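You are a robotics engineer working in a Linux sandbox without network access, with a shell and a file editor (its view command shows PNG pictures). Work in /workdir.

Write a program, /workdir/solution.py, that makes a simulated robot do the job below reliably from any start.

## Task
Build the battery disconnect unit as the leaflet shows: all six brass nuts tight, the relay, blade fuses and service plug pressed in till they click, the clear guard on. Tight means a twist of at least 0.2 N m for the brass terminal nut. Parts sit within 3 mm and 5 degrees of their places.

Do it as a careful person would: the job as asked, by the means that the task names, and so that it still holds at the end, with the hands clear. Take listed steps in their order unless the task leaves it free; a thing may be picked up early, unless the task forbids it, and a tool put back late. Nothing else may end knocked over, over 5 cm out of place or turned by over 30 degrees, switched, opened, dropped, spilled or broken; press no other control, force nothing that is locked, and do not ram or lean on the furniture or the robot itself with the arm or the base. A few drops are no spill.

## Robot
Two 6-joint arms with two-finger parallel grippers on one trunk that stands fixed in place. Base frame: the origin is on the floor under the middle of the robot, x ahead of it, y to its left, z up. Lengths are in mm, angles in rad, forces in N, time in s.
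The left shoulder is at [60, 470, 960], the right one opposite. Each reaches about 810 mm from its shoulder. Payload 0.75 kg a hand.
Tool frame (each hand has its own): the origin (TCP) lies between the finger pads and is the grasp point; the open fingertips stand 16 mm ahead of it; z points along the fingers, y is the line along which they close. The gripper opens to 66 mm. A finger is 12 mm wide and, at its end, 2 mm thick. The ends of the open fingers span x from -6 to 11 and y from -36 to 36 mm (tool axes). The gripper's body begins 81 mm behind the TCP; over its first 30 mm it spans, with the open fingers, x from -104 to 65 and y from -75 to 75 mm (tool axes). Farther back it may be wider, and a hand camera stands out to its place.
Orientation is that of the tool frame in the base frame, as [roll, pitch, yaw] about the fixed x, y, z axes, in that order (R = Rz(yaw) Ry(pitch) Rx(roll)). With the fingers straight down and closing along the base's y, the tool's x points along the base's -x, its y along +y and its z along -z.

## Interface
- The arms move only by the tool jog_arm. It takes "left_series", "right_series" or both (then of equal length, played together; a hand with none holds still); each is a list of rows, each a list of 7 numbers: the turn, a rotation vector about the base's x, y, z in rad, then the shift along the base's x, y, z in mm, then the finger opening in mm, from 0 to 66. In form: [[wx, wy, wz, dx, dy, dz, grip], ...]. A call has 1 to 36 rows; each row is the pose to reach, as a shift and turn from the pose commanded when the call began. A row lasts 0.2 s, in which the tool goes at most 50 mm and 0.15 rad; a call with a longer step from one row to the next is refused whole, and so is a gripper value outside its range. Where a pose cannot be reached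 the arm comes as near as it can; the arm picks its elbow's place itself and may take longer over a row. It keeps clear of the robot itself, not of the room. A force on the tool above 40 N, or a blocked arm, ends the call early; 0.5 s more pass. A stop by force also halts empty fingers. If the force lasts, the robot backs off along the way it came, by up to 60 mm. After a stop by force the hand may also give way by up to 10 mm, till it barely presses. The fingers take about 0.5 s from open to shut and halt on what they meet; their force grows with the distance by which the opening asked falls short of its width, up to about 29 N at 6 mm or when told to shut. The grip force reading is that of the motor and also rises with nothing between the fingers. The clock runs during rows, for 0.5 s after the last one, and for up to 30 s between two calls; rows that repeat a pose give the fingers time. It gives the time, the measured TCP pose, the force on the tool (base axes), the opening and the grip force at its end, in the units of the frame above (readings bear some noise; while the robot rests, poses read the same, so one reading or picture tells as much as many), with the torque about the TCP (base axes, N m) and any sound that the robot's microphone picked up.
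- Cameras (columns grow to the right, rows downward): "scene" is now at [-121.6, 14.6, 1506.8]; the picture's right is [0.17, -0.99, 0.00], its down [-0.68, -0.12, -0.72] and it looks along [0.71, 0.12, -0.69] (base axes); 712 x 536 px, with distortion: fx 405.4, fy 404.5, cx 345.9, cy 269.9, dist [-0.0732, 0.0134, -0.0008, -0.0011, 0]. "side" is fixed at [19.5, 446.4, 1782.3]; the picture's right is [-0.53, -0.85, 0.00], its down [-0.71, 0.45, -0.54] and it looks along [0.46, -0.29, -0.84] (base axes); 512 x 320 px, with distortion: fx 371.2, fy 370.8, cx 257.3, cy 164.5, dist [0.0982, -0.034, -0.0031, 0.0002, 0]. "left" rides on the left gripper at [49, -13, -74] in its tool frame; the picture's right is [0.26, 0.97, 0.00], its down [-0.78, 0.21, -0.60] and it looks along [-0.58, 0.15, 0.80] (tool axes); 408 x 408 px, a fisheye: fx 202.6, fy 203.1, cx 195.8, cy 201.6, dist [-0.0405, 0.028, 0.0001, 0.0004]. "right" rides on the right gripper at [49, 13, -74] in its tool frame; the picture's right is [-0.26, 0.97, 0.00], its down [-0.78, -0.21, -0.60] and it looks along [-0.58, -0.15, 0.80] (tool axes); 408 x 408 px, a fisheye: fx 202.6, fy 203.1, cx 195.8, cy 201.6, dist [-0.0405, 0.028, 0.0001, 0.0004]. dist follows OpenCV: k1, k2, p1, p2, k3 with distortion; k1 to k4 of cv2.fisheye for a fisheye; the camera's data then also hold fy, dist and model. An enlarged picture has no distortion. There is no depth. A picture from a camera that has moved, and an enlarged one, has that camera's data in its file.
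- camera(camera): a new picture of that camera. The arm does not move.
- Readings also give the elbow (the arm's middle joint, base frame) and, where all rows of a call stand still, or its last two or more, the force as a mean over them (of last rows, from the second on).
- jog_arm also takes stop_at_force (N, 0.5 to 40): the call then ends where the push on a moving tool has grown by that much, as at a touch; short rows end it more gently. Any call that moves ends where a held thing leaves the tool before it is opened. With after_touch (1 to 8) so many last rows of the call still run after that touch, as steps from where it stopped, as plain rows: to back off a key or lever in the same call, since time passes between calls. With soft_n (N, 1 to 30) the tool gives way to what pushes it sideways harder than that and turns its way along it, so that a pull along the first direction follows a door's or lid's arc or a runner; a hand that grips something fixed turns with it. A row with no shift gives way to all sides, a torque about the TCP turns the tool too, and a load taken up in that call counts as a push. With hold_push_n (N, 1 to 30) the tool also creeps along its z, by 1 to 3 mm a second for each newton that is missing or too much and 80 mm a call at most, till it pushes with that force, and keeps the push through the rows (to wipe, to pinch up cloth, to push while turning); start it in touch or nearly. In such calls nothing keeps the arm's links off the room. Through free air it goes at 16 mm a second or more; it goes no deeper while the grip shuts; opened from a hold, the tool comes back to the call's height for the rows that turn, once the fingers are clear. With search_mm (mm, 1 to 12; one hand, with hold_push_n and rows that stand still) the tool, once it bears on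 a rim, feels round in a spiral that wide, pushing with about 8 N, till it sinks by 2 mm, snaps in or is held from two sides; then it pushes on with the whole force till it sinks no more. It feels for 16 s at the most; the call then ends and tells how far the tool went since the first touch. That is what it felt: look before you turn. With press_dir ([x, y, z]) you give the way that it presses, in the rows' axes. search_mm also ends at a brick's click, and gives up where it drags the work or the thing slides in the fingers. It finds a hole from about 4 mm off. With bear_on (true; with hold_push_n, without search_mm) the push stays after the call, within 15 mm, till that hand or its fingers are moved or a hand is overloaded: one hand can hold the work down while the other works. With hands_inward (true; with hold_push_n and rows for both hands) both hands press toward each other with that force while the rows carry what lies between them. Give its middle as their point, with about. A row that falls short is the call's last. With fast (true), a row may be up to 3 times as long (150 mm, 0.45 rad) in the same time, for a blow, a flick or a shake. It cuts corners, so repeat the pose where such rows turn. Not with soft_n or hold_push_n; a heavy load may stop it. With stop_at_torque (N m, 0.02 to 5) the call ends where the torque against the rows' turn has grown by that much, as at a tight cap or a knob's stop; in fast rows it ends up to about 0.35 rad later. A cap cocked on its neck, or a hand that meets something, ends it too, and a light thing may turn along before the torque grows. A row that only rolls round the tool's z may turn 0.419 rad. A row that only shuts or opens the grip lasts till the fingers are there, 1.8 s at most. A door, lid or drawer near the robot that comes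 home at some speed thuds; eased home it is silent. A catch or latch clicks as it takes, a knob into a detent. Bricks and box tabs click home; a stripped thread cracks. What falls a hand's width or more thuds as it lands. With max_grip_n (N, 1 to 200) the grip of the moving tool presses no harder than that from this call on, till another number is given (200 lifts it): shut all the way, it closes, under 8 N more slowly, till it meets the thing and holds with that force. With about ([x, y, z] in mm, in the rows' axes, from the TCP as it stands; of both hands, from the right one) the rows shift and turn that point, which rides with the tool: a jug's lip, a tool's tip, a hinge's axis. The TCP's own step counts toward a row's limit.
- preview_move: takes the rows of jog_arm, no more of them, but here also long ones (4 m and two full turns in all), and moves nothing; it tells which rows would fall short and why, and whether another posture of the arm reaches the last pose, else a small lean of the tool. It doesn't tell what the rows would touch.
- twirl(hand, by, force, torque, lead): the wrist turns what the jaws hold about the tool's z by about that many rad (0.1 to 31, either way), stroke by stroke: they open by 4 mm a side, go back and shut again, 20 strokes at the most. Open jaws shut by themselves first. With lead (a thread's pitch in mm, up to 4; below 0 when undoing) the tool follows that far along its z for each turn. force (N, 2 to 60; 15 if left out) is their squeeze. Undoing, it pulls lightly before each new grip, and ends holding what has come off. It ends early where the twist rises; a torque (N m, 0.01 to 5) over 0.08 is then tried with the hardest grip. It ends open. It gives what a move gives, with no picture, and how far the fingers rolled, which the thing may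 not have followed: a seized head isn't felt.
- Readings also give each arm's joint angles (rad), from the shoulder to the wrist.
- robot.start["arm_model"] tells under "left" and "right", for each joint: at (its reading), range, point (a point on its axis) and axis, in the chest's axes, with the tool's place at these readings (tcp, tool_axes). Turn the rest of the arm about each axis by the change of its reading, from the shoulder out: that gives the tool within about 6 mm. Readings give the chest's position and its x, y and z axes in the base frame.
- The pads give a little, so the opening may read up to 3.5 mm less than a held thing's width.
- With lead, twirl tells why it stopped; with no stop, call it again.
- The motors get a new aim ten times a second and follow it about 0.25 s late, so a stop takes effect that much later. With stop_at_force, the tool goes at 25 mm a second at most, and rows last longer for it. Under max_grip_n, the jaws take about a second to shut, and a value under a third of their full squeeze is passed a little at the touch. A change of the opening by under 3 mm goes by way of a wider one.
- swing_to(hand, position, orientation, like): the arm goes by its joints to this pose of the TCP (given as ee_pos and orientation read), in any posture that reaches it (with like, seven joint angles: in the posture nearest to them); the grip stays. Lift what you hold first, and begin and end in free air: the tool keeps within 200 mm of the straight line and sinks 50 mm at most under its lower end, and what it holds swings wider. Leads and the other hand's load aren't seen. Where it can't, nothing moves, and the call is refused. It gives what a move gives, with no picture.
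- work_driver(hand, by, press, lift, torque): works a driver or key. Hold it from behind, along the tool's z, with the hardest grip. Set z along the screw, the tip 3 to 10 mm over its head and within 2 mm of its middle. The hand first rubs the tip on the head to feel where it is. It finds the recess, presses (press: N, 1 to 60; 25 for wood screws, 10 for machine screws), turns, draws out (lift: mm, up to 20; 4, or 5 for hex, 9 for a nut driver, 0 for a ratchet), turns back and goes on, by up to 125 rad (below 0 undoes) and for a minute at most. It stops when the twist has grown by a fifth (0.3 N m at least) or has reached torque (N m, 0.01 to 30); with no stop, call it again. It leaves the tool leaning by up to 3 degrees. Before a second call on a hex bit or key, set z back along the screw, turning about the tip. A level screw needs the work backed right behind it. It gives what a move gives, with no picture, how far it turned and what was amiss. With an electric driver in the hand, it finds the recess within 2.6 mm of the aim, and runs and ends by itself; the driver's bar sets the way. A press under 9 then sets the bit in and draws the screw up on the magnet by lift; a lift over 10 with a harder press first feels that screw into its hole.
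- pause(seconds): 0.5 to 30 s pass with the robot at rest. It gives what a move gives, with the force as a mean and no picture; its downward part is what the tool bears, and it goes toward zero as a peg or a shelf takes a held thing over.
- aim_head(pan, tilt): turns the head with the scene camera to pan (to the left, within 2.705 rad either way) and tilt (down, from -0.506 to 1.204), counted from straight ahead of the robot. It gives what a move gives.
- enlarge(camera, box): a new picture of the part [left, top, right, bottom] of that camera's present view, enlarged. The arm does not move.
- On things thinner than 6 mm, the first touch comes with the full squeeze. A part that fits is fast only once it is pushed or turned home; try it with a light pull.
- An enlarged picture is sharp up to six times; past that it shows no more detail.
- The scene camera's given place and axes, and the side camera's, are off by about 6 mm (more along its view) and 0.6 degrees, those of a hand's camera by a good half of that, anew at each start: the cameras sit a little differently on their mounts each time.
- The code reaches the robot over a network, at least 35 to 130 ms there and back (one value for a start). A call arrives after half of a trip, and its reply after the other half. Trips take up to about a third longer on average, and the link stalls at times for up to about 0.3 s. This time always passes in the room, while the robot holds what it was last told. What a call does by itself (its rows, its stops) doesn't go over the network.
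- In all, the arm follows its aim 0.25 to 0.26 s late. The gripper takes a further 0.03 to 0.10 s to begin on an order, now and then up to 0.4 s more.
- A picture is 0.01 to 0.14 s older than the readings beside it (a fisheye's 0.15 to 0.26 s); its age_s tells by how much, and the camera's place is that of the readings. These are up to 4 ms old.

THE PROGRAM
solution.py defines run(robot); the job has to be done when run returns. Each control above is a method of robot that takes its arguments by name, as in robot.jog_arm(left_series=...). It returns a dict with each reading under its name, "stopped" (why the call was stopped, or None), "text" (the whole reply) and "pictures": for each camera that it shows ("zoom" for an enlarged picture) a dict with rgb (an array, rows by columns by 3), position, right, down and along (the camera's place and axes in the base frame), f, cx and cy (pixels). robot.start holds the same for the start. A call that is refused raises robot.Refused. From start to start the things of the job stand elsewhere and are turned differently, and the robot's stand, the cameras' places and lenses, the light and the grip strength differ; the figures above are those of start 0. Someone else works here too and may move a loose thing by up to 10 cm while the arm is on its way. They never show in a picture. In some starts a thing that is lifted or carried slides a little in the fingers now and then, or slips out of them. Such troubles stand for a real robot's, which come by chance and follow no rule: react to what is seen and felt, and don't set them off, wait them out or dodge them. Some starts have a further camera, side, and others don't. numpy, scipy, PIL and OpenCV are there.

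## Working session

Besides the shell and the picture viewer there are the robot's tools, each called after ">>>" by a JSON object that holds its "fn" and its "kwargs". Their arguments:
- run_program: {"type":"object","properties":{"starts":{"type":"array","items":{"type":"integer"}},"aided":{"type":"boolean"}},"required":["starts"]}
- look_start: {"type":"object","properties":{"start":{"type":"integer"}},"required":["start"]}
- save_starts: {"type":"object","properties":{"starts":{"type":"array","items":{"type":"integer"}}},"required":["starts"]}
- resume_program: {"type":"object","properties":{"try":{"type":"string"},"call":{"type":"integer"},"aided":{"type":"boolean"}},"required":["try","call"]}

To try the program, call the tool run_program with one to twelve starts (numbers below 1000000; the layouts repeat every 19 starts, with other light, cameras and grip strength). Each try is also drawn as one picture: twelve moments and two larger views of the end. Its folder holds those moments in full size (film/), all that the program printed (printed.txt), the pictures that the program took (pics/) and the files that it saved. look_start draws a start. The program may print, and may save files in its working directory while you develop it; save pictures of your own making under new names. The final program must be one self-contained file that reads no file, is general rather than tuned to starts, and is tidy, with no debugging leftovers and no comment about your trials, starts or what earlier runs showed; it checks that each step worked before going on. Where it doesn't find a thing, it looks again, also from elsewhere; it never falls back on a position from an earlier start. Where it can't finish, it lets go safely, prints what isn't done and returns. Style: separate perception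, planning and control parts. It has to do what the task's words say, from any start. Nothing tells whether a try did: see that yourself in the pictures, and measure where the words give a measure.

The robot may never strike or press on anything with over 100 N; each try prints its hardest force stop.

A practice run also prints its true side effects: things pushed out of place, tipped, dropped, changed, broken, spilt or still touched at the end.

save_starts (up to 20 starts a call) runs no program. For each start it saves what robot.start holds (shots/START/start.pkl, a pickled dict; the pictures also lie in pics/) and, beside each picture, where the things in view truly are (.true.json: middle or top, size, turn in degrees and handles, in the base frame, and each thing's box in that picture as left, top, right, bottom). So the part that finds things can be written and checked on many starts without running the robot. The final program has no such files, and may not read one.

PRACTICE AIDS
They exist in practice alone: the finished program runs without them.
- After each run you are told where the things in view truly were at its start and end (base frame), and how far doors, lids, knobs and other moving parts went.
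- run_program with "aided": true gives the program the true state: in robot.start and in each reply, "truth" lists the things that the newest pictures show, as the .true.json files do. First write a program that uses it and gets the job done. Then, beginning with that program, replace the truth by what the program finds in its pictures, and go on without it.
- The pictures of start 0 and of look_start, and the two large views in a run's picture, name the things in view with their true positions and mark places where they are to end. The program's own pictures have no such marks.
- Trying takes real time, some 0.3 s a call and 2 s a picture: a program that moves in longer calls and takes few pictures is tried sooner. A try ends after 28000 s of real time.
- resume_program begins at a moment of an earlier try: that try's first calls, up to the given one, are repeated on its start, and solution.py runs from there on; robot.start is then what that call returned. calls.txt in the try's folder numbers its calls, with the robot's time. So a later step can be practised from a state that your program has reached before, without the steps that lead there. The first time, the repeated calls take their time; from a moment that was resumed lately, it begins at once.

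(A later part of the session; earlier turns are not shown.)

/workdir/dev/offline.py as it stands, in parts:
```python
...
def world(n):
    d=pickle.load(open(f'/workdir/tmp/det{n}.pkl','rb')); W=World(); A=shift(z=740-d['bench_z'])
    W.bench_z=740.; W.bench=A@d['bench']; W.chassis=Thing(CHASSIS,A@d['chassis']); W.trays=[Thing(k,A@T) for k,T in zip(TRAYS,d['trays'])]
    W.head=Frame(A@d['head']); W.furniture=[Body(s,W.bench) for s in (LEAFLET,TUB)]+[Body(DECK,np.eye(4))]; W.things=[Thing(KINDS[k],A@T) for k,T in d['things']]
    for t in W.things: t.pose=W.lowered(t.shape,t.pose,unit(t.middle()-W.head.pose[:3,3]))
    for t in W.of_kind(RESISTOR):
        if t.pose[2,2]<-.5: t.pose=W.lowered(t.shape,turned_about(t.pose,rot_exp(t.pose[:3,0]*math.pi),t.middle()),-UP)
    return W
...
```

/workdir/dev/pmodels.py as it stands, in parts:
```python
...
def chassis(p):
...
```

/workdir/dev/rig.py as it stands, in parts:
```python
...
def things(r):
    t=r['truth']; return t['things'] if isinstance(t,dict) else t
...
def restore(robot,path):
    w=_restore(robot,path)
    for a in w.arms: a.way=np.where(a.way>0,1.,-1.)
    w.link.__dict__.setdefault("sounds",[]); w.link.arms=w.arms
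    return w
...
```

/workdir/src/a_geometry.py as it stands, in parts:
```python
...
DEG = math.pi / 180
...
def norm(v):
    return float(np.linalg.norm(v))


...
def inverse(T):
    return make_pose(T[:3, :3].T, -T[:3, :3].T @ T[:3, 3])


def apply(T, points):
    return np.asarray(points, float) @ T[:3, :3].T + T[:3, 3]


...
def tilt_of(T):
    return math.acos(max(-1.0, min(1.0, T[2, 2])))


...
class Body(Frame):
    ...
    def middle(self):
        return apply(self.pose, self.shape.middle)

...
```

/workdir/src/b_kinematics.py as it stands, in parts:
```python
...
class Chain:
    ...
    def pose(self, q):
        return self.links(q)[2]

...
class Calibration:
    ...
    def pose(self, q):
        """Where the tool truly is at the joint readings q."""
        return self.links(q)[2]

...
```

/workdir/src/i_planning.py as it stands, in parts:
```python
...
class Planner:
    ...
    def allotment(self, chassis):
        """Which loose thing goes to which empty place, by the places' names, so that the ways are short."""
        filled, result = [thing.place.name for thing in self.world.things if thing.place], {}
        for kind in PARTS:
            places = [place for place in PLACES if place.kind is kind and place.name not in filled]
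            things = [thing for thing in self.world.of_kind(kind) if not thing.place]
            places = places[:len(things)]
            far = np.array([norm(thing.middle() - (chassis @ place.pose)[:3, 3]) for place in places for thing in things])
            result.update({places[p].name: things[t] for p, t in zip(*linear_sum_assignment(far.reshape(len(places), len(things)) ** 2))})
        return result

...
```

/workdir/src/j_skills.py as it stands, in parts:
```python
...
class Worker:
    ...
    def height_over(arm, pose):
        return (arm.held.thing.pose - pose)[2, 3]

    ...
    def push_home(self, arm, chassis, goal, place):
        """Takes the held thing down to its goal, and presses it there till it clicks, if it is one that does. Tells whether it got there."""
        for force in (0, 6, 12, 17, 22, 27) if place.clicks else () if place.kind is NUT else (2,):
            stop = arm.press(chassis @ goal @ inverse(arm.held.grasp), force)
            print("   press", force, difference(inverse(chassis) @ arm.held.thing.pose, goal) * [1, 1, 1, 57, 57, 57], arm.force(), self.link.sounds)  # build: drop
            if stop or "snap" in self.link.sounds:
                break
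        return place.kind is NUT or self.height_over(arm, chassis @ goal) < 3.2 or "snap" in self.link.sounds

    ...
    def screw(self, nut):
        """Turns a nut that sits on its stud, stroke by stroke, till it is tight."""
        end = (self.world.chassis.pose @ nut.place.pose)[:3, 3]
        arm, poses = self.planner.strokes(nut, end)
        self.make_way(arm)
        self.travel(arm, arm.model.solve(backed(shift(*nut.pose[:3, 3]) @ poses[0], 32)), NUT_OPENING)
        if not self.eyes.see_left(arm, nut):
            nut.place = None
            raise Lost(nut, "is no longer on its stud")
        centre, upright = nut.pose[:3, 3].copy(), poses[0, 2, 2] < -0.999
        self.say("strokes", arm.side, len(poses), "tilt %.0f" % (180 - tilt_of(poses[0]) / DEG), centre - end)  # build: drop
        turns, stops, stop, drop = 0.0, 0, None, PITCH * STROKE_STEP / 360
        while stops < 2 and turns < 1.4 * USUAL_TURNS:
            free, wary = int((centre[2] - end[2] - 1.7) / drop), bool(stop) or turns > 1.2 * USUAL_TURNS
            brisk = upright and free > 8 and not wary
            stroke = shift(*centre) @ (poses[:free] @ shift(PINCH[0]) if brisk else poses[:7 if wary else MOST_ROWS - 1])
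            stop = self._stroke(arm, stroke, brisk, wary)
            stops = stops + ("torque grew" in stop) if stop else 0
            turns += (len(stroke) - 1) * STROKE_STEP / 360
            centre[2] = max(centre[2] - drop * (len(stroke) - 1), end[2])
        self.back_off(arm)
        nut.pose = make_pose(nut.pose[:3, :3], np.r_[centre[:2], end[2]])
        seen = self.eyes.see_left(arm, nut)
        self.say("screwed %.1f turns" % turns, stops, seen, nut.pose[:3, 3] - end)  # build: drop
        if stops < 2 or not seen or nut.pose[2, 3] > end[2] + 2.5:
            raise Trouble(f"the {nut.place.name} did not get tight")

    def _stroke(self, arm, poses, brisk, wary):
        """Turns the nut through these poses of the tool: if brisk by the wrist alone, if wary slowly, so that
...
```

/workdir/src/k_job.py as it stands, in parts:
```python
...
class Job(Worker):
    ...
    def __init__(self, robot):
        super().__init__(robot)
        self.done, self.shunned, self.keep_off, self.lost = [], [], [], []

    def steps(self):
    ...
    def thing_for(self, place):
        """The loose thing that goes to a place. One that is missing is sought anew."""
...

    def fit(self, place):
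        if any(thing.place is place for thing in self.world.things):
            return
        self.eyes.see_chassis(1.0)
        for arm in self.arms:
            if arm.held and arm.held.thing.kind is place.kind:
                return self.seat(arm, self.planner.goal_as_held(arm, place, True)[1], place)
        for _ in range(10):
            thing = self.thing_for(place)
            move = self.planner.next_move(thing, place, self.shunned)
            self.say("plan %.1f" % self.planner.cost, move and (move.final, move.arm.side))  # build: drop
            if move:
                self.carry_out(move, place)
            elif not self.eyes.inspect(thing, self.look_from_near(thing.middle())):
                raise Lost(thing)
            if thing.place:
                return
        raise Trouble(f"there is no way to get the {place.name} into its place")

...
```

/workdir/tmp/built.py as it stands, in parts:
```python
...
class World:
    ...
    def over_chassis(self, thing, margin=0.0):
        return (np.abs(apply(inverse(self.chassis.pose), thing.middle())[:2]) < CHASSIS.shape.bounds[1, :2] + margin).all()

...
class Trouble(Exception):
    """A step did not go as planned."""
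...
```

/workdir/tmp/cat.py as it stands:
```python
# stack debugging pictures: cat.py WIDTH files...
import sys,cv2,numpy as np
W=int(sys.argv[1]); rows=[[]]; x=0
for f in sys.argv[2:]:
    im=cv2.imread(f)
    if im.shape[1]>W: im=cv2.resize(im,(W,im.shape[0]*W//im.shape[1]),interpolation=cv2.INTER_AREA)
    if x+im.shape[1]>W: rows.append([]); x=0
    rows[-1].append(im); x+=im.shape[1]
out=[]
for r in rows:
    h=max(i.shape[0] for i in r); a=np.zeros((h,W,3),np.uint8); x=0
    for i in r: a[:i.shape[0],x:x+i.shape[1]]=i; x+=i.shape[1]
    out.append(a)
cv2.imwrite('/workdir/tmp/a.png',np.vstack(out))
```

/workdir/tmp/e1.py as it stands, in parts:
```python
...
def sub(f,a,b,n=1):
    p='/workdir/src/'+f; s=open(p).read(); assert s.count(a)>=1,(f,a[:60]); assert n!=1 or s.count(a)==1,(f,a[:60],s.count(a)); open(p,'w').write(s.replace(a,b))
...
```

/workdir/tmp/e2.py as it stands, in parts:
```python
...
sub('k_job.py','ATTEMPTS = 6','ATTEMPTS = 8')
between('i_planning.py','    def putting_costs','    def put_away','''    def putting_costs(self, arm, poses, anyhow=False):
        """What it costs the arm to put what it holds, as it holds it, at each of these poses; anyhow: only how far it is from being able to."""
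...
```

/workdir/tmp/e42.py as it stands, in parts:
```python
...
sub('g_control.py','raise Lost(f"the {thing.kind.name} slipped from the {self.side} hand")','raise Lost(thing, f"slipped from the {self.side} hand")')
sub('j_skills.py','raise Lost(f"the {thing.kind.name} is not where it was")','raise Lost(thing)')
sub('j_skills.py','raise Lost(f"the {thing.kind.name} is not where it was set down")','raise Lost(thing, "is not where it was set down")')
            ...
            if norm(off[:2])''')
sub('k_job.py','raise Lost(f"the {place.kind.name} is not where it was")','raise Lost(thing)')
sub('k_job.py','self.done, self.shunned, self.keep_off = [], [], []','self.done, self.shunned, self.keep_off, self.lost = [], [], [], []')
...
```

```bash
cd /workdir; sed -n 196,262p runs/043_start31/printed.txt | cut -c1-200; ls runs/043_start31 | grep stock
```

```text
   slow test at 0.0 turns: None
   stroke plain 0 54/112 25.3 24.5 True [ 3.1  3.5 -1.5] [-0.45 -0.06 -0.71]
   stroke wary 0 4/45 24.5 24.4 True [13.3 13.3 -0.3] [-0.13 -0.42 -0.55]
   left q 0.58 [-0.38 -0.42  0.54 -0.14  0.49  5.82]
[718 1267s c101 f90] screwed 6.4 turns 2 True [-0.73 -1.29  0.54]
[718 1267s c101 f90] == front left nut
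   chassis q 0.57 [-0.07 -0.39 -0.11]
[719 1267s c101 f91] plan 0.0 (True, 'left')
[723 1277s c102 f92] take nut left off 0.9 0.8 tilt 1 up 0.0
   at grasp [-0.09 -0.02 -0.7   0.16  0.25  0.11] width 26.2 26.8 25.9
   held q 0.61 [ 0.54 -0.34 -0.74  0.5   0.37  0.61]
   held q 0.48 [ 0.13  0.11  0.34 -0.67  0.31  4.88]
   aim [-0.41  0.48 -0.73  0.17 -0.09  0.47] [-0.44  0.48 -0.75]
   enter 0 9.8 [ 0.21  0.07  8.52  0.12 -0.08 -0.12] [-1.8  1.8 12. ]
   enter 1 9.8 [ 0.39 -0.22  9.59 -0.11 -0.11  0.11] [ 0.6 -3.1 17.1]
   enter 2 9.8 [ 0.39 -0.24  9.52  0.1  -0.03  0.11] [ 1.8 -1.5 15.7]
   enter 3 9.8 [ 0.4  -0.27  9.61 -0.01 -0.06 -0.29] [-2.9  1.5 16.5]
   enter 4 9.8 [ 0.41 -0.37  9.61  0.01 -0.12 -0.  ] [ 1.4 -2.5 15.7]
   enter 5 9.8 [ 0.47 -0.34  9.72  0.08  0.02  0.05] [-1.2  3.  16.3]
   miss glide seat [ 3.05 -0.58 14.09 -0.78 -0.92  0.06] q [ 0.74  0.48  1.65  0.04  1.06 -2.08] dq [ -3.35 -28.32  -5.96  -1.21  13.28  -1.48] way [ 1. -1. -1. -1.  1.  1.] F [  2.1  -3.3 -25.9]
Trouble: the left hand did not get to where it was sent.
[741 1314s c103 f95] trouble
   ! 742 jog_arm None stopped in row 5 (left hand): the held thing left the tool; the commanded pose is now the measured one
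Trouble: the nut slipped from the left hand.
[744 1317s c103 f95] trouble
   chassis q 0.53 [-1.31  0.85  0.59]
   chassis q 0.56 [-0.05  0.08 -0.01]
[771 1336s c108 f99] plan 0.4 (True, 'left')
[774 1343s c109 f100] take nut left off 0.7 0.7 tilt 0 up 0.0
   at grasp [-0.77  0.88 -1.15 -0.22  0.01  0.14] width 25.1 26.8 26.7
   held q 0.55 [ 0.49 -0.35 -0.74  0.81  0.07 -5.71]
   held q 0.60 [ 0.38 -0.08 -0.63  0.02  0.49 -2.85]
   miss glide aim [-1.39  2.38 -9.13  0.66  0.74  0.38] q [0.72 0.45 1.66 0.03 1.05 1.86] dq [-1.9  17.96  4.59  0.15 -5.18  4.66] way [ 1.  1. -1. -1. -1. -1.] F [-11.7  12.2  13.2]
   miss aim seat [-1.39  2.38 -9.13  0.66  0.74  0.38] q [0.72 0.45 1.66 0.03 1.05 1.86] dq [-1.9  17.96  4.59  0.15 -5.18  4.66] way [ 1.  1. -1. -1. -1. -1.] F [-11.7  12.2  13.2]
Trouble: the left hand did not get to where it was sent.
[783 1355s c109 f102] trouble
   held q 0.58 [-0.34 -0.05  0.31  0.2  -1.04  1.19]
   held q 0.57 [-0.27  0.11  0.38  0.05  0.39 -0.81]
   left q 0.59 [-0.3  -0.03  0.21 -0.13  0.63 -0.01]
   chassis q 0.56 [ 0.09 -0.11 -0.  ]
   chassis q 0.56 [-0.1  0.1  0. ]
[816 1371s c113 f108] plan 0.5 (True, 'left')
[819 1379s c114 f109] take nut left off 0.1 1.4 tilt 1 up 0.0
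   at grasp [ 0.47 -0.66 -0.4  -0.07 -0.06  0.14] width 24.6 26.8 25.7
   held q 0.55 [-0.3  -0.33 -0.61  0.82  0.23  4.55]
   held q 0.62 [ 0.05 -0.11 -0.27  0.11 -0.48  1.06]
   miss glide aim [-2.55  2.36 -8.39  0.49  0.74 -0.09] q [0.72 0.45 1.65 0.04 1.05 2.1 ] dq [-1.12 13.16 10.01  2.76 -7.75 -4.25] way [-1.  1.  1.  1. -1.  1.] F [ 5.  -5.9 20.3]
   miss aim seat [-2.55  2.36 -8.39  0.49  0.74 -0.09] q [0.72 0.45 1.65 0.04 1.05 2.1 ] dq [-1.12 13.16 10.01  2.76 -7.75 -4.25] way [-1.  1.  1.  1. -1.  1.] F [ 5.  -5.9 20.3]
Trouble: the left hand did not get to where it was sent.
[828 1391s c114 f111] trouble
   held q 0.59 [-0.12 -0.05 -0.4   0.36  0.13  1.46]
   held q 0.57 [-0.43  0.16  0.52 -0.58 -0.44  0.18]
   left q 0.54 [ 0.02  0.31 -1.01 -0.61 -0.37  0.8 ]
   chassis q 0.56 [ 0.1  -0.11 -0.  ]
   chassis q 0.56 [-0.09  0.11  0.  ]
[861 1406s c118 f117] plan 0.4 (True, 'left')
[864 1413s c119 f118] take nut left off 1.1 1.9 tilt 1 up 0.0
   at grasp [-0.5  -1.57  0.23 -0.18 -0.12  0.11] width 24.4 26.8 26.3
   held q 0.55 [-0.42 -0.35 -0.44  0.91 -0.82 -6.05]
   held q 0.60 [ 0.27 -0.03 -0.41 -0.26  0.21 -1.77]
   miss glide aim [-1.8   2.01 -8.77  0.8   0.77 -0.06] q [0.71 0.44 1.66 0.04 1.04 1.86] dq [ 0.01 18.19  2.77 -1.65 -1.65 -0.28] way [ 1.  1.  1. -1. -1. -1.] F [ 3.4 -2.2 20.4]
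   miss aim seat [-1.8   2.01 -8.77  0.8   0.77 -0.06] q [0.71 0.44 1.66 0.04 1.04 1.86] dq [ 0.01 18.19  2.77 -1.65 -1.65 -0.28] way [ 1.  1.  1. -1. -1. -1.] F [ 3.4 -2.2 20.4]
Trouble: the left hand did not get to where it was sent.
[872 1428s c119 f120] trouble
   held q 0.58 [-0.27 -0.05  0.15  0.1  -0.77  0.18]
   held q 0.59 [-0.23  0.2   0.36 -0.71  0.27 -0.22]
   left q 0.59 [-0.06 -0.11  0.1  -0.4   0.37  0.25]
f003_stock.jpg
f019_stock.jpg
f032_stock.jpg
f097_stock.jpg
f098_stock.jpg
f107_stock.jpg
f116_stock.jpg
f125_stock.jpg
f134_stock.jpg
f150_stock.jpg
```

```bash
cd /workdir; ./py tmp/cat.py 800 runs/043_start31/f097_stock.jpg runs/043_start31/f098_stock.jpg; sed -n 1,212p src/e_search.py | head -230
```

```text
from c_fitting import *  # build: drop
from d_models import *  # build: drop
from scipy import ndimage  # build: import

# ----------------------------------------------------------------------------
# Perception: seeking things by their colours
# ----------------------------------------------------------------------------

# Colours as they compare with the bench's: lightness (log), hue (degrees from orange toward green) and saturation.
TINTS = {
    "bench": ((-0.7, 0.15), None, (0, 0.04)), "mat": ((-1.1, -0.3), None, (0, 0.06)),
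    "black": ((-3.0, -1.0), None, (0, 0.2)), "slate": ((-1.6, -0.4), None, (0, 0.25)),
    "steel": ((-1.0, 0.5), (170, 270), (0.03, 0.16)), "white": ((-0.7, 0.6), (-15, 15), (0.08, 0.2)),
    "cream": ((-0.7, 0.6), (0, 16), (0.16, 0.3)), "brass": ((-1.5, 0.5), (12, 18), (0.55, 2.0)),
    "yellow": ((-1.6, 0.4), (19, 26), (0.7, 2.4)), "copper": ((-1.3, 0.1), (-6, 0), (0.65, 1.15)),
    "orange": ((-1.3, 0.2), (-2, 10), (1.1, 2.6)), "red": ((-1.8, -0.1), (-34, -22), (0.6, 2.0)),
    "green": ((-1.4, 0.2), (95, 120), (0.4, 1.2)), "blue": ((-1.5, 0.2), (175, 195), (0.5, 1.5)),
}


def outside(values, bounds):
    return np.maximum(0, np.maximum(bounds[0] - values, values - bounds[1]))


class Colouring:
    """How much each place of a picture looks like each material, on a grid with about a millimetre between its cells."""

    def __init__(self, picture, bench_z):
        self.picture = picture
        ray = picture.rays(picture.size / 2)[0]
        distance = (picture.pose[2, 3] - bench_z) / max(-ray[2], 0.35) * max(ray @ picture.pose[:3, 2], 0.5)
        self.stride = max(1, round(picture.focal[0] / distance))
        self.cell = self.stride * distance / picture.focal[0]
        self.pixels = np.stack(np.meshgrid(*(np.arange(0, n, self.stride, np.float32) for n in picture.size)), -1)
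        colours = picture.sample(self.pixels, max(2, self.stride))
        self.valid = (colours.sum(-1) > 0) & picture.contains(self.pixels, 1)
        self.logs, self.glare = np.log(colours + 12), colours[..., :2].min(-1) > 228
        self.rays = np.vstack([picture.rays(row).astype(np.float32) for row in self.pixels])
        self.claimed = np.zeros(self.valid.shape, bool)
        self.light = self.hue = self.saturation = None
        self._likeness = {}

    def level(self, z, every=1):
        """Where the cells lie if they are at the height z."""
        rays, eye = self.rays.reshape(*self.valid.shape, 3)[::every, ::every], self.picture.pose[:3, 3].astype(np.float32)
        return eye + rays * np.float32(z - eye[2]) / np.minimum(rays[..., 2:], -1e-3)

    def balance(self, bench):
        """Takes the colours relative to the bench's, given as logs."""
        r, g, b = np.moveaxis(self.logs - bench.astype(np.float32), -1, 0)
        self.light = (r + g + b) / 3
        self.hue, self.saturation = np.degrees(np.arctan2(g - (r + b) / 2, r - b)), np.hypot(r - b, g - (r + b) / 2)
        self._likeness = {}

    def like(self, name):
        if name not in self._likeness:
            light, hue, saturation = TINTS[name]
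            miss = (outside(self.light, light) / 0.15) ** 2 + (outside(self.saturation, saturation) / (0.02 + 0.1 * self.saturation)) ** 2
            if hue:
                turn = outside(np.abs((self.hue - np.mean(hue) + 180) % 360 - 180), (0, np.ptp(hue) / 2))
                miss += (np.radians(turn) * self.saturation / (0.025 + 0.025 * self.saturation)) ** 2
            if name in ("brass", "white", "steel"):
                miss = np.where(self.glare & ((self.saturation > 0.1) | (name != "brass")), np.minimum(miss, 1.0), miss)
            self._likeness[name] = (np.exp(-0.5 * miss) * self.valid).astype(np.float32)
        return self._likeness[name]

    def evidence(self, material, window):
        """From -1 to 1: how much the cells speak for this material rather than for the bench or a mat."""
        name = list(COLOURS)[material]
        plain = np.maximum(self.like("bench")[window], self.like("mat")[window])
        if name not in TINTS:
            return np.zeros_like(plain)
        like = self.like(name)[window]
        weight = 0.5 if name in ("black", "steel", "slate") else 1.0
        telling = 0.15 if name in ("white", "steel") else 1.0       # these mirror the bench where the lamp doesn't reach
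        value = weight * (like - telling * plain * (1 - 0.5 * like) - 0.35 * (1 - like) * (1 - plain))
        return np.where(self.claimed[window] | ~self.valid[window], np.float32(-0.1), value)

    def claim(self, body):
        """Sets aside the cells that a known thing accounts for."""
        far, piece = body.cast(self.picture.pose[:3, 3], self.rays)
        material = np.where(np.isfinite(far), body.shape.material.astype(np.int8)[piece], -1).reshape(self.claimed.shape)
        for m in np.unique(material[material >= 0]):
            name = list(COLOURS)[m]
            if name in TINTS and name != "mat":
                near = cv2.dilate((material == m).astype(np.uint8), np.ones((5, 5))) > 0
                dull = (self.saturation < 0.3) & (self.light < TINTS[name][0][1] + 0.5)
                self.claimed |= near & ((self.like(name) > 0.1) | dull & (material == m))

    def seeds(self, kind, region, most):
        """The pixels round which the kind's marks show best."""
        score = region.astype(np.float32)
        for name, radius in kind.marks:
            blur, mask = radius / self.cell, self.like(name) * ~self.claimed
            coarse = cv2.resize(mask, None, fx=1 / 3, fy=1 / 3, interpolation=cv2.INTER_AREA)
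            share = cv2.resize(cv2.GaussianBlur(coarse, (0, 0), blur / 3), mask.shape[::-1])
            score *= share * (share > 0.12) if name == kind.marks[0][0] else np.minimum(1, share * radius / 1.5)
        peaks = np.argwhere((score == ndimage.maximum_filter(score, int(2 * kind.marks[0][1] / self.cell) | 1)) & (score > 0.04))
        return [self.pixels[v, u].astype(float) for v, u in peaks[np.argsort(-score[tuple(peaks.T)])][:most]]


class Looks:
    """How a kind looks from all round: for each direction, points on what shows of it, their materials and the area it covers."""

    POINTS = 150
    _known = {}

    def __init__(self, kind):
        self.shape, n = kind.plain, 140
        height, turn = 1 - (2 * np.arange(n) + 1) / n, np.arange(n) * 2.39996
        self.directions = np.c_[np.sqrt(1 - height ** 2) * np.cos(turn), np.sqrt(1 - height ** 2) * np.sin(turn), height]
        self.points, self.materials = np.zeros((n, self.POINTS, 3), np.float32), np.zeros((n, self.POINTS), int)
        self.areas, self.anchors = np.zeros(n), np.zeros((n, 3))
        self.anchor_material = MATERIAL[kind.marks[0][0]]

    @classmethod
    def of(cls, kind):
        if kind not in cls._known:
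            cls._known[kind] = cls(kind)
        return cls._known[kind]

    def nearest(self, directions):
        index = (directions @ self.directions.T).argmax(1)
        for k in np.unique(index[self.areas[index] == 0]):
            self._draw(k)
        return index

    def _draw(self, k):
        shape, direction = self.shape, self.directions[k]
        across = rotation_between(UP, direction)[:, :2] @ rot_z(0.4)[:2, :2]
        grid, cell = np.linspace(-shape.radius, shape.radius, int(np.clip(shape.radius, 36, 130)), retstep=True)
        eye = shape.middle + 1200 * direction
        rays = unit(shape.middle + np.stack(np.meshgrid(grid, grid), -1).reshape(-1, 2) @ across.T - eye)
        far, piece = shape.cast(eye, rays)
        hit = np.flatnonzero(np.isfinite(far))
        points, materials = eye + rays[hit] * far[hit, None], shape.material[piece[hit]]
        anchor = materials == self.anchor_material
        some = np.linspace(0, len(hit) - 1, self.POINTS).astype(int)
        self.points[k], self.materials[k], self.areas[k] = points[some], materials[some], len(hit) * cell ** 2
        self.anchors[k] = points[anchor].mean(0) if anchor.any() else shape.middle


class Search:
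    """The poses of one kind that best account for the colours round a seed."""

    def __init__(self, colouring, kind, seed, floor_z):
        self.colouring, self.kind, self.looks, self.floor_z = colouring, kind, Looks.of(kind), floor_z
        self.eye, self.ray = colouring.picture.pose[:3, 3], colouring.picture.rays(seed)[0]
        self.random = np.random.default_rng(0)
        reach = int((2 if kind is CHASSIS else 1.3) * kind.shape.radius / colouring.cell) + 15
        self.corner = np.maximum(0, (seed / colouring.stride).astype(int) - reach)
        window = tuple(slice(c, c + 2 * reach + 1) for c in self.corner[::-1])
        materials = np.unique(kind.plain.material)
        self.layer = np.searchsorted(materials, np.arange(len(COLOURS)))
        self.evidence = [colouring.evidence(m, window) for m in materials]
        self._blur(0.6)

    def _blur(self, mm):
        maps = [cv2.GaussianBlur(e, (0, 0), max(0.5, mm / self.colouring.cell)) for e in self.evidence]
        self.maps = np.pad(maps, ((0, 0), (1, 1), (1, 1)), constant_values=-0.2)

    def _judge(self, R, aims):
        """For rotations, with the anchor on the rays aims: the positions, the mean evidence and the area."""
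        index = self.looks.nearest(-np.einsum("nij,ni->nj", R, aims))
        anchors = np.einsum("nij,nj->ni", R, self.looks.anchors[index])
        height = self.floor_z - (R[:, 2] @ self.kind.shape.hull.T).min(1) + anchors[:, 2]
        positions = self.eye + aims * ((height - self.eye[2]) / np.minimum(aims[:, 2], -0.1))[:, None] - anchors
        pixels = self.colouring.picture.project(self.looks.points[index] @ R.transpose(0, 2, 1) + positions[:, None])
        cells = np.clip(np.rint(pixels / self.colouring.stride - self.corner + 1).astype(int), 0, np.array(self.maps.shape[:0:-1]) - 1)
        return positions, self.maps[self.layer[self.looks.materials[index]], cells[..., 1], cells[..., 0]].mean(1), self.looks.areas[index]

    def _distinct(self, R, worth, count, angle):
        chosen, open_ = [], np.argsort(-worth)
        while len(open_) and len(chosen) < count:
            chosen.append(open_[0])
            alike = np.einsum("nij,sij->ns", R[open_], R[open_[0]] @ self.kind.turns).max(1)
            open_ = open_[alike < 1 + 2 * math.cos(angle)]
        return np.array(chosen)

    def _worth(self, R, aims):
        positions, mean, area = self._judge(R, aims)
        steady = np.exp(-(1 - np.abs(R[:, 2]).max(1)) / 0.01)
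        return positions, mean, area * (mean + 0.02 * steady)

    def run(self, count, sides, tumbled=False):
        """A few distinct poses, each with its mean evidence, the best first: level ones, on one of these sides, or any if tumbled."""
        yaws = np.array([rot_z(a) for a in np.arange(0, 360, 4 if len(sides) == 1 else 12) * DEG])
        R = np.vstack([yaws @ side for side in sides] + [Rotation.random(400, random_state=0).as_matrix()] * tumbled)
        aims = np.tile(self.ray, (len(R), 1))
        distance = (self.floor_z - self.eye[2]) / min(self.ray[2], -0.1)
        free = np.ones(3) if tumbled else np.array([0, 0, 0.3 if len(sides) == 1 else 0.6])
        rounds = ((16, 0.2, 0.18 * self.kind.shape.radius, 3.0), (12, 0.15, 3.0, 2.0), (10, 0.1, 1.5, 1.2), (8, 0.06, 1.0, 0.8), (6, 0.04, 0.6, 0.6))
        self._blur(3.0)
        positions, mean, worth = self._worth(R, aims)
        for kept, turn, slide, blur in rounds:
            best = np.repeat(self._distinct(R, worth, kept, 0.4), 28)
            size = self.random.random((len(best), 1)) * 1.3 * (np.arange(len(best)) % 28 > 0)[:, None]
            R = Rotation.from_rotvec(turn * free * size * self.random.standard_normal((len(best), 3))).as_matrix() @ R[best]
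            aims = unit(aims[best] + slide / distance * size * self.random.standard_normal((len(best), 3)))
            self._blur(blur)
            positions, mean, worth = self._worth(R, aims)
            if kept == 12 and mean.max() < 0.15:
                self._blur(0.6)
                return []
        best = self._distinct(R, worth, count, 0.4)
        return [(make_pose(R[k], positions[k]), mean[k]) for k in best if worth[k] > 0.6 * worth[best[0]] > 0]

    def mean_evidence(self, T):
        index = self.looks.nearest(unit(apply(inverse(T), self.eye))[None])[0]
        cells = self.colouring.picture.project(apply(T, self.looks.points[index])) / self.colouring.stride - self.corner + 1
        cells = np.clip(np.rint(cells).astype(int), 0, np.array(self.maps.shape[:0:-1]) - 1)
        return float(self.maps[self.layer[self.looks.materials[index]], cells[:, 1], cells[:, 0]].mean()), self.looks.areas[index]
```

View /workdir/tmp/a.png

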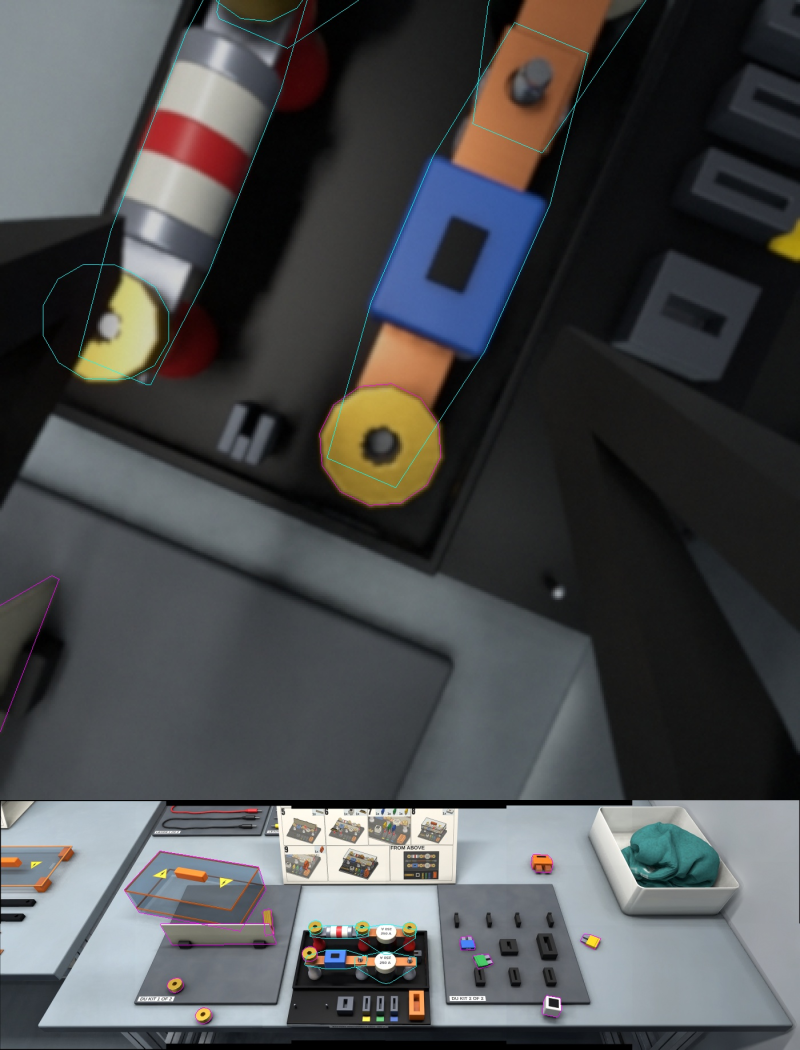

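```bash
cd /workdir/tmp; cat > ed.py <<'E'
from e1 import *
sub('i_planning.py','''        """Which loose thing goes to which empty place, by the places' names, so that the ways are short."""''','''        """Which loose thing goes to which empty place, by the places' names, so that the ways are short. One that lies on the chassis goes first."""''')
sub('i_planning.py','''            far = np.array([norm(thing.middle() - (chassis @ place.pose)[:3, 3]) for place in places for thing in things])
            result.update({places[p].name: things[t] for p, t in zip(*linear_sum_assignment(far.reshape(len(places), len(things)) ** 2))})
''','''            costs = np.array([norm(thing.middle() - (chassis @ place.pose)[:3, 3]) ** 2 - 1e7 * (place is places[0] and self.world.over_chassis(thing))
                              for place in places for thing in things])
            result.update({places[p].name: things[t] for p, t in zip(*linear_sum_assignment(costs.reshape(len(places), len(things))))})
''')
sub('k_job.py','''        self.done, self.shunned, self.keep_off, self.lost = [], [], [], []
''','''        self.done, self.shunned, self.keep_off, self.lost, self.trusted = [], [], [], [], []
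''')
sub('k_job.py','''            thing = self.thing_for(place)
            move = self.planner.next_move''','''            thing = self.thing_for(place)
            if self.on_stud(thing, place) and place.name not in self.trusted:       # it may have stuck in the thread; turning it will tell
                self.trusted.append(place.name)
                thing.place = place
                return
            move = self.planner.next_move''')
sub('k_job.py','''    def fit(self, place):''','''    def on_stud(self, thing, place):
        off = apply(inverse(self.world.chassis.pose @ place.pose), thing.pose[:3, 3])
        return thing.kind is NUT and norm(off[:2]) < 3 and off[2] < place.depth + 1.5 and tilt_of(thing.pose) < 6 * DEG

    def fit(self, place):''')
sub('j_skills.py','''        if stops < 2 or not seen or nut.pose[2, 3] > end[2] + 2.5:
            raise Trouble(f"the {nut.place.name} did not get tight")
''','''        if stops < 2 or not seen or nut.pose[2, 3] > end[2] + 2.5:
            name, nut.place = nut.place.name, nut.place if nut.pose[2, 3] < end[2] + nut.place.depth - 2 else None
            raise Trouble(f"the {name} did not get tight")
''')
sub('j_skills.py','''        for force in (0, 6, 12, 17, 22, 27) if place.clicks else () if place.kind is NUT else (2,):
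''','''        for force in (0, 6, 12, 17, 22, 27) if place.clicks else () if place.kind is NUT else (2, 8):
''')
sub('j_skills.py','''            if stop or "snap" in self.link.sounds:
                break
''','''            if stop or "snap" in self.link.sounds or not place.clicks and self.height_over(arm, chassis @ goal) < 2.4:
                break
''')
E
python3 ed.py; cd ..; sed -i 's/    w.link.__dict__.setdefault("sounds",\[\])/    w.__dict__.setdefault("trusted",[]); w.link.__dict__.setdefault("sounds",[])/' dev/rig.py; grep -n "def tilt_of" -A4 src/a_geometry.py; python3 dev/build.py; ./py tmp/p1.py 6; cat src/head.txt; grep -h "press 2" runs/043_start*/printed.txt | awk '{gsub(/\[/," "); print $5}' | sort -n | awk '{a[NR]=$1} END{for(i=1;i<=NR;i+=4) printf "%s ",a[i]}'; df -h /workdir | tail -1
```

```text
106:def tilt_of(T):
107-    return math.acos(max(-1.0, min(1.0, T[2, 2])))
108-
109-
110-# ----------------------------------------------------------------------------
never used: []
suspect: []
/workdir/solution.py 2841 lines, longest 172
6 14s moves 21 tow 1.43
"""Builds the battery disconnect unit as its leaflet shows.

Perception fits models of the parts to the edges and colours in the cameras' pictures.
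Planning chooses holds, regrasps and clear ways for the two arms.
Control takes the soft arms to where they truly are wanted, and checks each step.
"""
-0.89 -0.4 -0.32 -0.23 -0.2 -0.1 -0.05 0.06 0.2 0.26 0.29 0.49 0.67 0.83 1.18 3.84 5.5 /dev/vda        252G   12G   70G  15% /
```

>>> {"fn": "run_program", "kwargs": {"starts": [38,52]}}

```text
start 38: the program ran to its end; ended at 3172 s after 1725 calls; force stops 1, the hardest at 40 N; side effects: none; picture: runs/046_start38/film.png
truly, at the start (base frame, mm): disconnect unit chassis middle [588.0, 76.0, 778.0], turned -88.0 degrees; contactor middle [703.0, -162.0, 773.0], turned -90.0 degrees; contactor middle [703.0, -298.0, 773.0], turned -90.0 degrees; main fuse middle [566.0, -408.0, 753.0], turned 20.0 degrees; current sensor middle [628.0, -298.0, 768.0], turned -90.0 degrees; barrier plate middle [569.0, 380.0, 780.0], turned -90.0 degrees; precharge resistor middle [428.0, -198.0, 757.0], turned -83.0 degrees; clear touch guard middle [676.0, 380.0, 795.0], turned -90.0 degrees; brass terminal nut middle [552.0, 531.0, 751.0], turned -10.0 degrees; brass terminal nut middle [473.0, 260.0, 756.0], turned 155.0 degrees; brass terminal nut middle [412.0, 151.0, 748.0], turned -79.0 degrees; brass terminal nut middle [465.0, 530.0, 749.0], turned -82.0 degrees; brass terminal nut middle [398.0, 313.0, 748.0], turned 39.0 degrees; brass terminal nut middle [417.0, 553.0, 748.0], turned -175.0 degrees; precharge relay middle [764.0, -340.0, 758.0], turned -170.0 degrees; yellow blade fuse middle [421.0, -279.0, 752.0], turned 0.0 degrees
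truly, at the end (base frame, mm): disconnect unit chassis middle [484.0, 69.0, 778.0], turned -91.0 degrees; contactor middle [483.0, 22.0, 781.0], turned -91.0 degrees; contactor middle [555.0, 20.0, 781.0], turned -91.0 degrees; main fuse middle [557.0, 114.0, 805.0], turned -91.0 degrees; current sensor middle [484.0, 117.0, 808.0], turned 88.0 degrees; barrier plate middle [520.0, 69.0, 788.0], turned -91.0 degrees; precharge resistor middle [411.0, 163.0, 765.0], turned -91.0 degrees; clear touch guard middle [519.0, 68.0, 803.0], turned -91.0 degrees; brass terminal nut middle [558.0, 162.0, 814.0], turned 174.0 degrees; brass terminal nut middle [553.0, -28.0, 811.0], turned 158.0 degrees; brass terminal nut middle [556.0, 67.0, 814.0], turned -71.0 degrees; brass terminal nut middle [484.0, 69.0, 814.0], turned 128.0 degrees; brass terminal nut middle [481.0, -26.0, 811.0], turned 131.0 degrees; brass terminal nut middle [486.0, 164.0, 814.0], turned 171.0 degrees; precharge relay middle [409.0, 97.0, 780.0], turned -91.0 degrees; yellow blade fuse middle [408.0, 57.0, 777.0], turned 89.0 degrees
Trouble: the nut is not where it was.
Trouble: the right hand did not get to where it was sent.
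Trouble: the relay has to be taken anew, to go in a quarter turn round.
The disconnect unit is built.

start 52: the program ran to its end; ended at 816 s after 564 calls; force stops 0; side effects: none; picture: runs/046_start52/film.png
truly, at the start (base frame, mm): disconnect unit chassis middle [504.0, 71.0, 778.0], turned -89.0 degrees; contactor middle [707.0, -229.0, 765.0], turned 180.0 degrees; contactor middle [421.0, -124.0, 773.0], turned 173.0 degrees; main fuse middle [614.0, -398.0, 753.0], turned 141.0 degrees; current sensor middle [529.0, -391.0, 757.0], turned -90.0 degrees; barrier plate middle [469.0, 380.0, 780.0], turned -90.0 degrees; precharge resistor middle [596.0, -166.0, 757.0], turned 92.0 degrees; clear touch guard middle [604.0, 454.0, 793.0], turned 100.0 degrees; brass terminal nut middle [330.0, 545.0, 752.0], turned -18.0 degrees; brass terminal nut middle [345.0, 125.0, 748.0], turned 133.0 degrees; brass terminal nut middle [489.0, 539.0, 752.0], turned -6.0 degrees; brass terminal nut middle [303.0, 471.0, 748.0], turned -79.0 degrees; brass terminal nut middle [301.0, 254.0, 752.0], turned 96.0 degrees; brass terminal nut middle [312.0, 367.0, 749.0], turned 150.0 degrees; precharge relay middle [551.0, -180.0, 766.0], turned -19.0 degrees; yellow blade fuse middle [353.0, -14.0, 744.0], turned 57.0 degrees
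truly, at the end (base frame, mm): disconnect unit chassis middle [387.0, 71.0, 778.0], turned -90.0 degrees; contactor middle [460.0, 24.0, 781.0], turned -90.0 degrees; contactor middle [449.0, -146.0, 773.0], turned 90.0 degrees; main fuse middle [408.0, 354.0, 761.0], turned 120.0 degrees; current sensor middle [529.0, -391.0, 757.0], turned -90.0 degrees; barrier plate middle [469.0, 380.0, 780.0], turned -90.0 degrees; precharge resistor middle [407.0, 455.0, 757.0], turned -1.0 degrees; clear touch guard middle [604.0, 454.0, 793.0], turned 100.0 degrees; brass terminal nut middle [330.0, 545.0, 752.0], turned -18.0 degrees; brass terminal nut middle [387.0, 296.0, 756.0], turned 105.0 degrees; brass terminal nut middle [489.0, 539.0, 752.0], turned -6.0 degrees; brass terminal nut middle [303.0, 471.0, 748.0], turned -79.0 degrees; brass terminal nut middle [301.0, 254.0, 752.0], turned 96.0 degrees; brass terminal nut middle [312.0, 367.0, 749.0], turned 150.0 degrees; precharge relay middle [551.0, -180.0, 766.0], turned -19.0 degrees; yellow blade fuse middle [406.0, -425.0, 744.0], turned 104.0 degrees
Trouble: the nut is not where it was.
Trouble: the contactor slipped from the right hand.
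Trouble: the right hand did not get to where it was sent.
Trouble: the right hand did not get to where it was sent.
Trouble: the right hand did not get to where it was sent.
Trouble: the right hand did not get to where it was sent.
Trouble: the right hand did not get to where it was sent.
Trouble: the right hand did not get to where it was sent.
Trouble: the right hand did not get to where it was sent.
Giving up: the step failed again and again.
Not done: back contactor, front contactor, main fuse, current sensor, back left nut, back left nut tight, back middle nut, back middle nut tight, back right nut, back right nut tight, front left nut, front left nut tight, front middle nut, front middle nut tight, front right nut, front right nut tight, barrier plate, relay, resistor, yellow blade fuse, green blade fuse, blue blade fuse, guard, service plug.
```

```bash
cd /workdir; ls -la --time-style=full-iso runs/046_start38 runs/046_start52 | head -40; ls runs/046_start52/pics | tail -5; tail -130 runs/046_start52/calls.txt | awk '{printf "%s %s %s| ", $1,$2,$4}'
```

```text
runs/046_start38:
total 1348
drwxr-xr-x   4 agent agent    4096 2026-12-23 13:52:37.210632783 +0000 .
drwxr-xr-x 106 agent agent    4096 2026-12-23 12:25:13.410382096 +0000 ..
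-rw-r--r--   1 agent agent   36181 1970-01-01 00:00:00.000000000 +0000 calls.txt
drwxr-xr-x   2 agent agent    4096 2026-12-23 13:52:36.466632747 +0000 film
-rw-r--r--   1 agent agent 1122465 1970-01-01 00:00:00.000000000 +0000 film.png
drwxr-xr-x   2 agent agent   36864 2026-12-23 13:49:15.293515211 +0000 pics
-rw-r--r--   1 agent agent     198 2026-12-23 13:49:54.531775640 +0000 printed.txt
-rw-r--r--   1 agent agent  156262 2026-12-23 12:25:13.341059457 +0000 solution.py

runs/046_start52:
total 1304
drwxr-xr-x   4 agent agent    4096 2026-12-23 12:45:22.058439877 +0000 .
drwxr-xr-x 106 agent agent    4096 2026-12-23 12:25:13.410382096 +0000 ..
-rw-r--r--   1 agent agent   11065 1970-01-01 00:00:00.000000000 +0000 calls.txt
drwxr-xr-x   2 agent agent    4096 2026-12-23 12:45:22.002439875 +0000 film
-rw-r--r--   1 agent agent 1115262 1970-01-01 00:00:00.000000000 +0000 film.png
drwxr-xr-x   2 agent agent   24576 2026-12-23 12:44:30.638721603 +0000 pics
-rw-r--r--   1 agent agent     951 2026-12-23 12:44:34.895714226 +0000 printed.txt
-rw-r--r--   1 agent agent  156262 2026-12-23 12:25:13.417018070 +0000 solution.py
600_zoom.png
604_zoom.json
604_zoom.png
605_zoom.json
605_zoom.png
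435 668.5 jog_arm| 436 669.5 jog_arm| 437 671.5 jog_arm| 438 671.6 enlarge| 439 671.7 enlarge| 440 676.0 jog_arm| 441 676.1 enlarge| 442 676.3 camera| 443 676.4 enlarge| 444 676.6 enlarge| 445 676.7 enlarge| 446 676.8 enlarge| 447 676.9 enlarge| 448 677.1 enlarge| 449 677.2 enlarge| 450 677.4 enlarge| 451 677.5 enlarge| 452 677.6 enlarge| 453 677.7 enlarge| 454 677.9 enlarge| 455 678.0 enlarge| 456 678.1 enlarge| 457 678.2 enlarge| 458 678.4 enlarge| 459 678.5 enlarge| 460 678.6 enlarge| 461 683.3 enlarge| 462 687.8 jog_arm| 463 687.9 enlarge| 464 688.2 enlarge| 465 691.5 jog_arm| 466 692.6 jog_arm| 467 694.2 jog_arm| 468 694.3 camera| 469 694.4 enlarge| 470 698.3 jog_arm| 471 700.1 jog_arm| 472 700.3 camera| 473 700.4 enlarge| 474 708.9 jog_arm| 475 716.2 jog_arm| 476 716.3 camera| 477 718.4 jog_arm| 478 719.5 jog_arm| 479 721.3 jog_arm| 480 721.4 enlarge| 481 727.4 jog_arm| 482 727.5 enlarge| 483 727.8 camera| 484 727.9 enlarge| 485 728.1 enlarge| 486 728.2 enlarge| 487 728.4 enlarge| 488 728.5 enlarge| 489 728.6 enlarge| 490 728.8 enlarge| 491 728.9 enlarge| 492 729.0 enlarge| 493 729.2 enlarge| 494 729.3 enlarge| 495 729.4 enlarge| 496 729.5 enlarge| 497 729.7 enlarge| 498 729.8 enlarge| 499 729.9 enlarge| 500 730.0 enlarge| 501 730.1 enlarge| 502 734.5 enlarge| 503 740.6 jog_arm| 504 740.7 enlarge| 505 741.0 enlarge| 506 744.1 jog_arm| 507 745.9 jog_arm| 508 747.6 jog_arm| 509 749.3 jog_arm| 510 749.4 camera| 511 749.5 enlarge| 512 756.2 jog_arm| 513 758.0 jog_arm| 514 758.1 camera| 515 758.3 enlarge| 516 764.3 jog_arm| 517 764.4 camera| 518 764.5 enlarge| 519 766.8 jog_arm| 520 768.1 jog_arm| 521 769.9 jog_arm| 522 770.0 enlarge| 523 770.1 enlarge| 524 774.8 jog_arm| 525 774.9 enlarge| 526 775.1 camera| 527 775.3 enlarge| 528 775.4 enlarge| 529 775.5 enlarge| 530 775.6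 enlarge| 531 775.8 enlarge| 532 775.9 enlarge| 533 776.0 enlarge| 534 776.1 enlarge| 535 776.3 enlarge| 536 776.4 enlarge| 537 776.5 enlarge| 538 776.6 enlarge| 539 776.8 enlarge| 540 776.9 enlarge| 541 777.0 enlarge| 542 777.1 enlarge| 543 777.3 enlarge| 544 777.4 enlarge| 545 782.0 enlarge| 546 787.1 jog_arm| 547 787.2 enlarge| 548 790.0 jog_arm| 549 791.6 jog_arm| 550 793.2 jog_arm| 551 793.4 enlarge| 552 800.2 jog_arm| 553 802.0 jog_arm| 554 802.1 enlarge| 555 802.2 enlarge| 556 806.3 jog_arm| 557 806.5 enlarge| 558 806.6 enlarge| 559 808.6 jog_arm| 560 809.9 jog_arm| 561 811.7 jog_arm| 562 811.8 enlarge| 563 811.9 enlarge| 564 816.4 jog_arm| 
```

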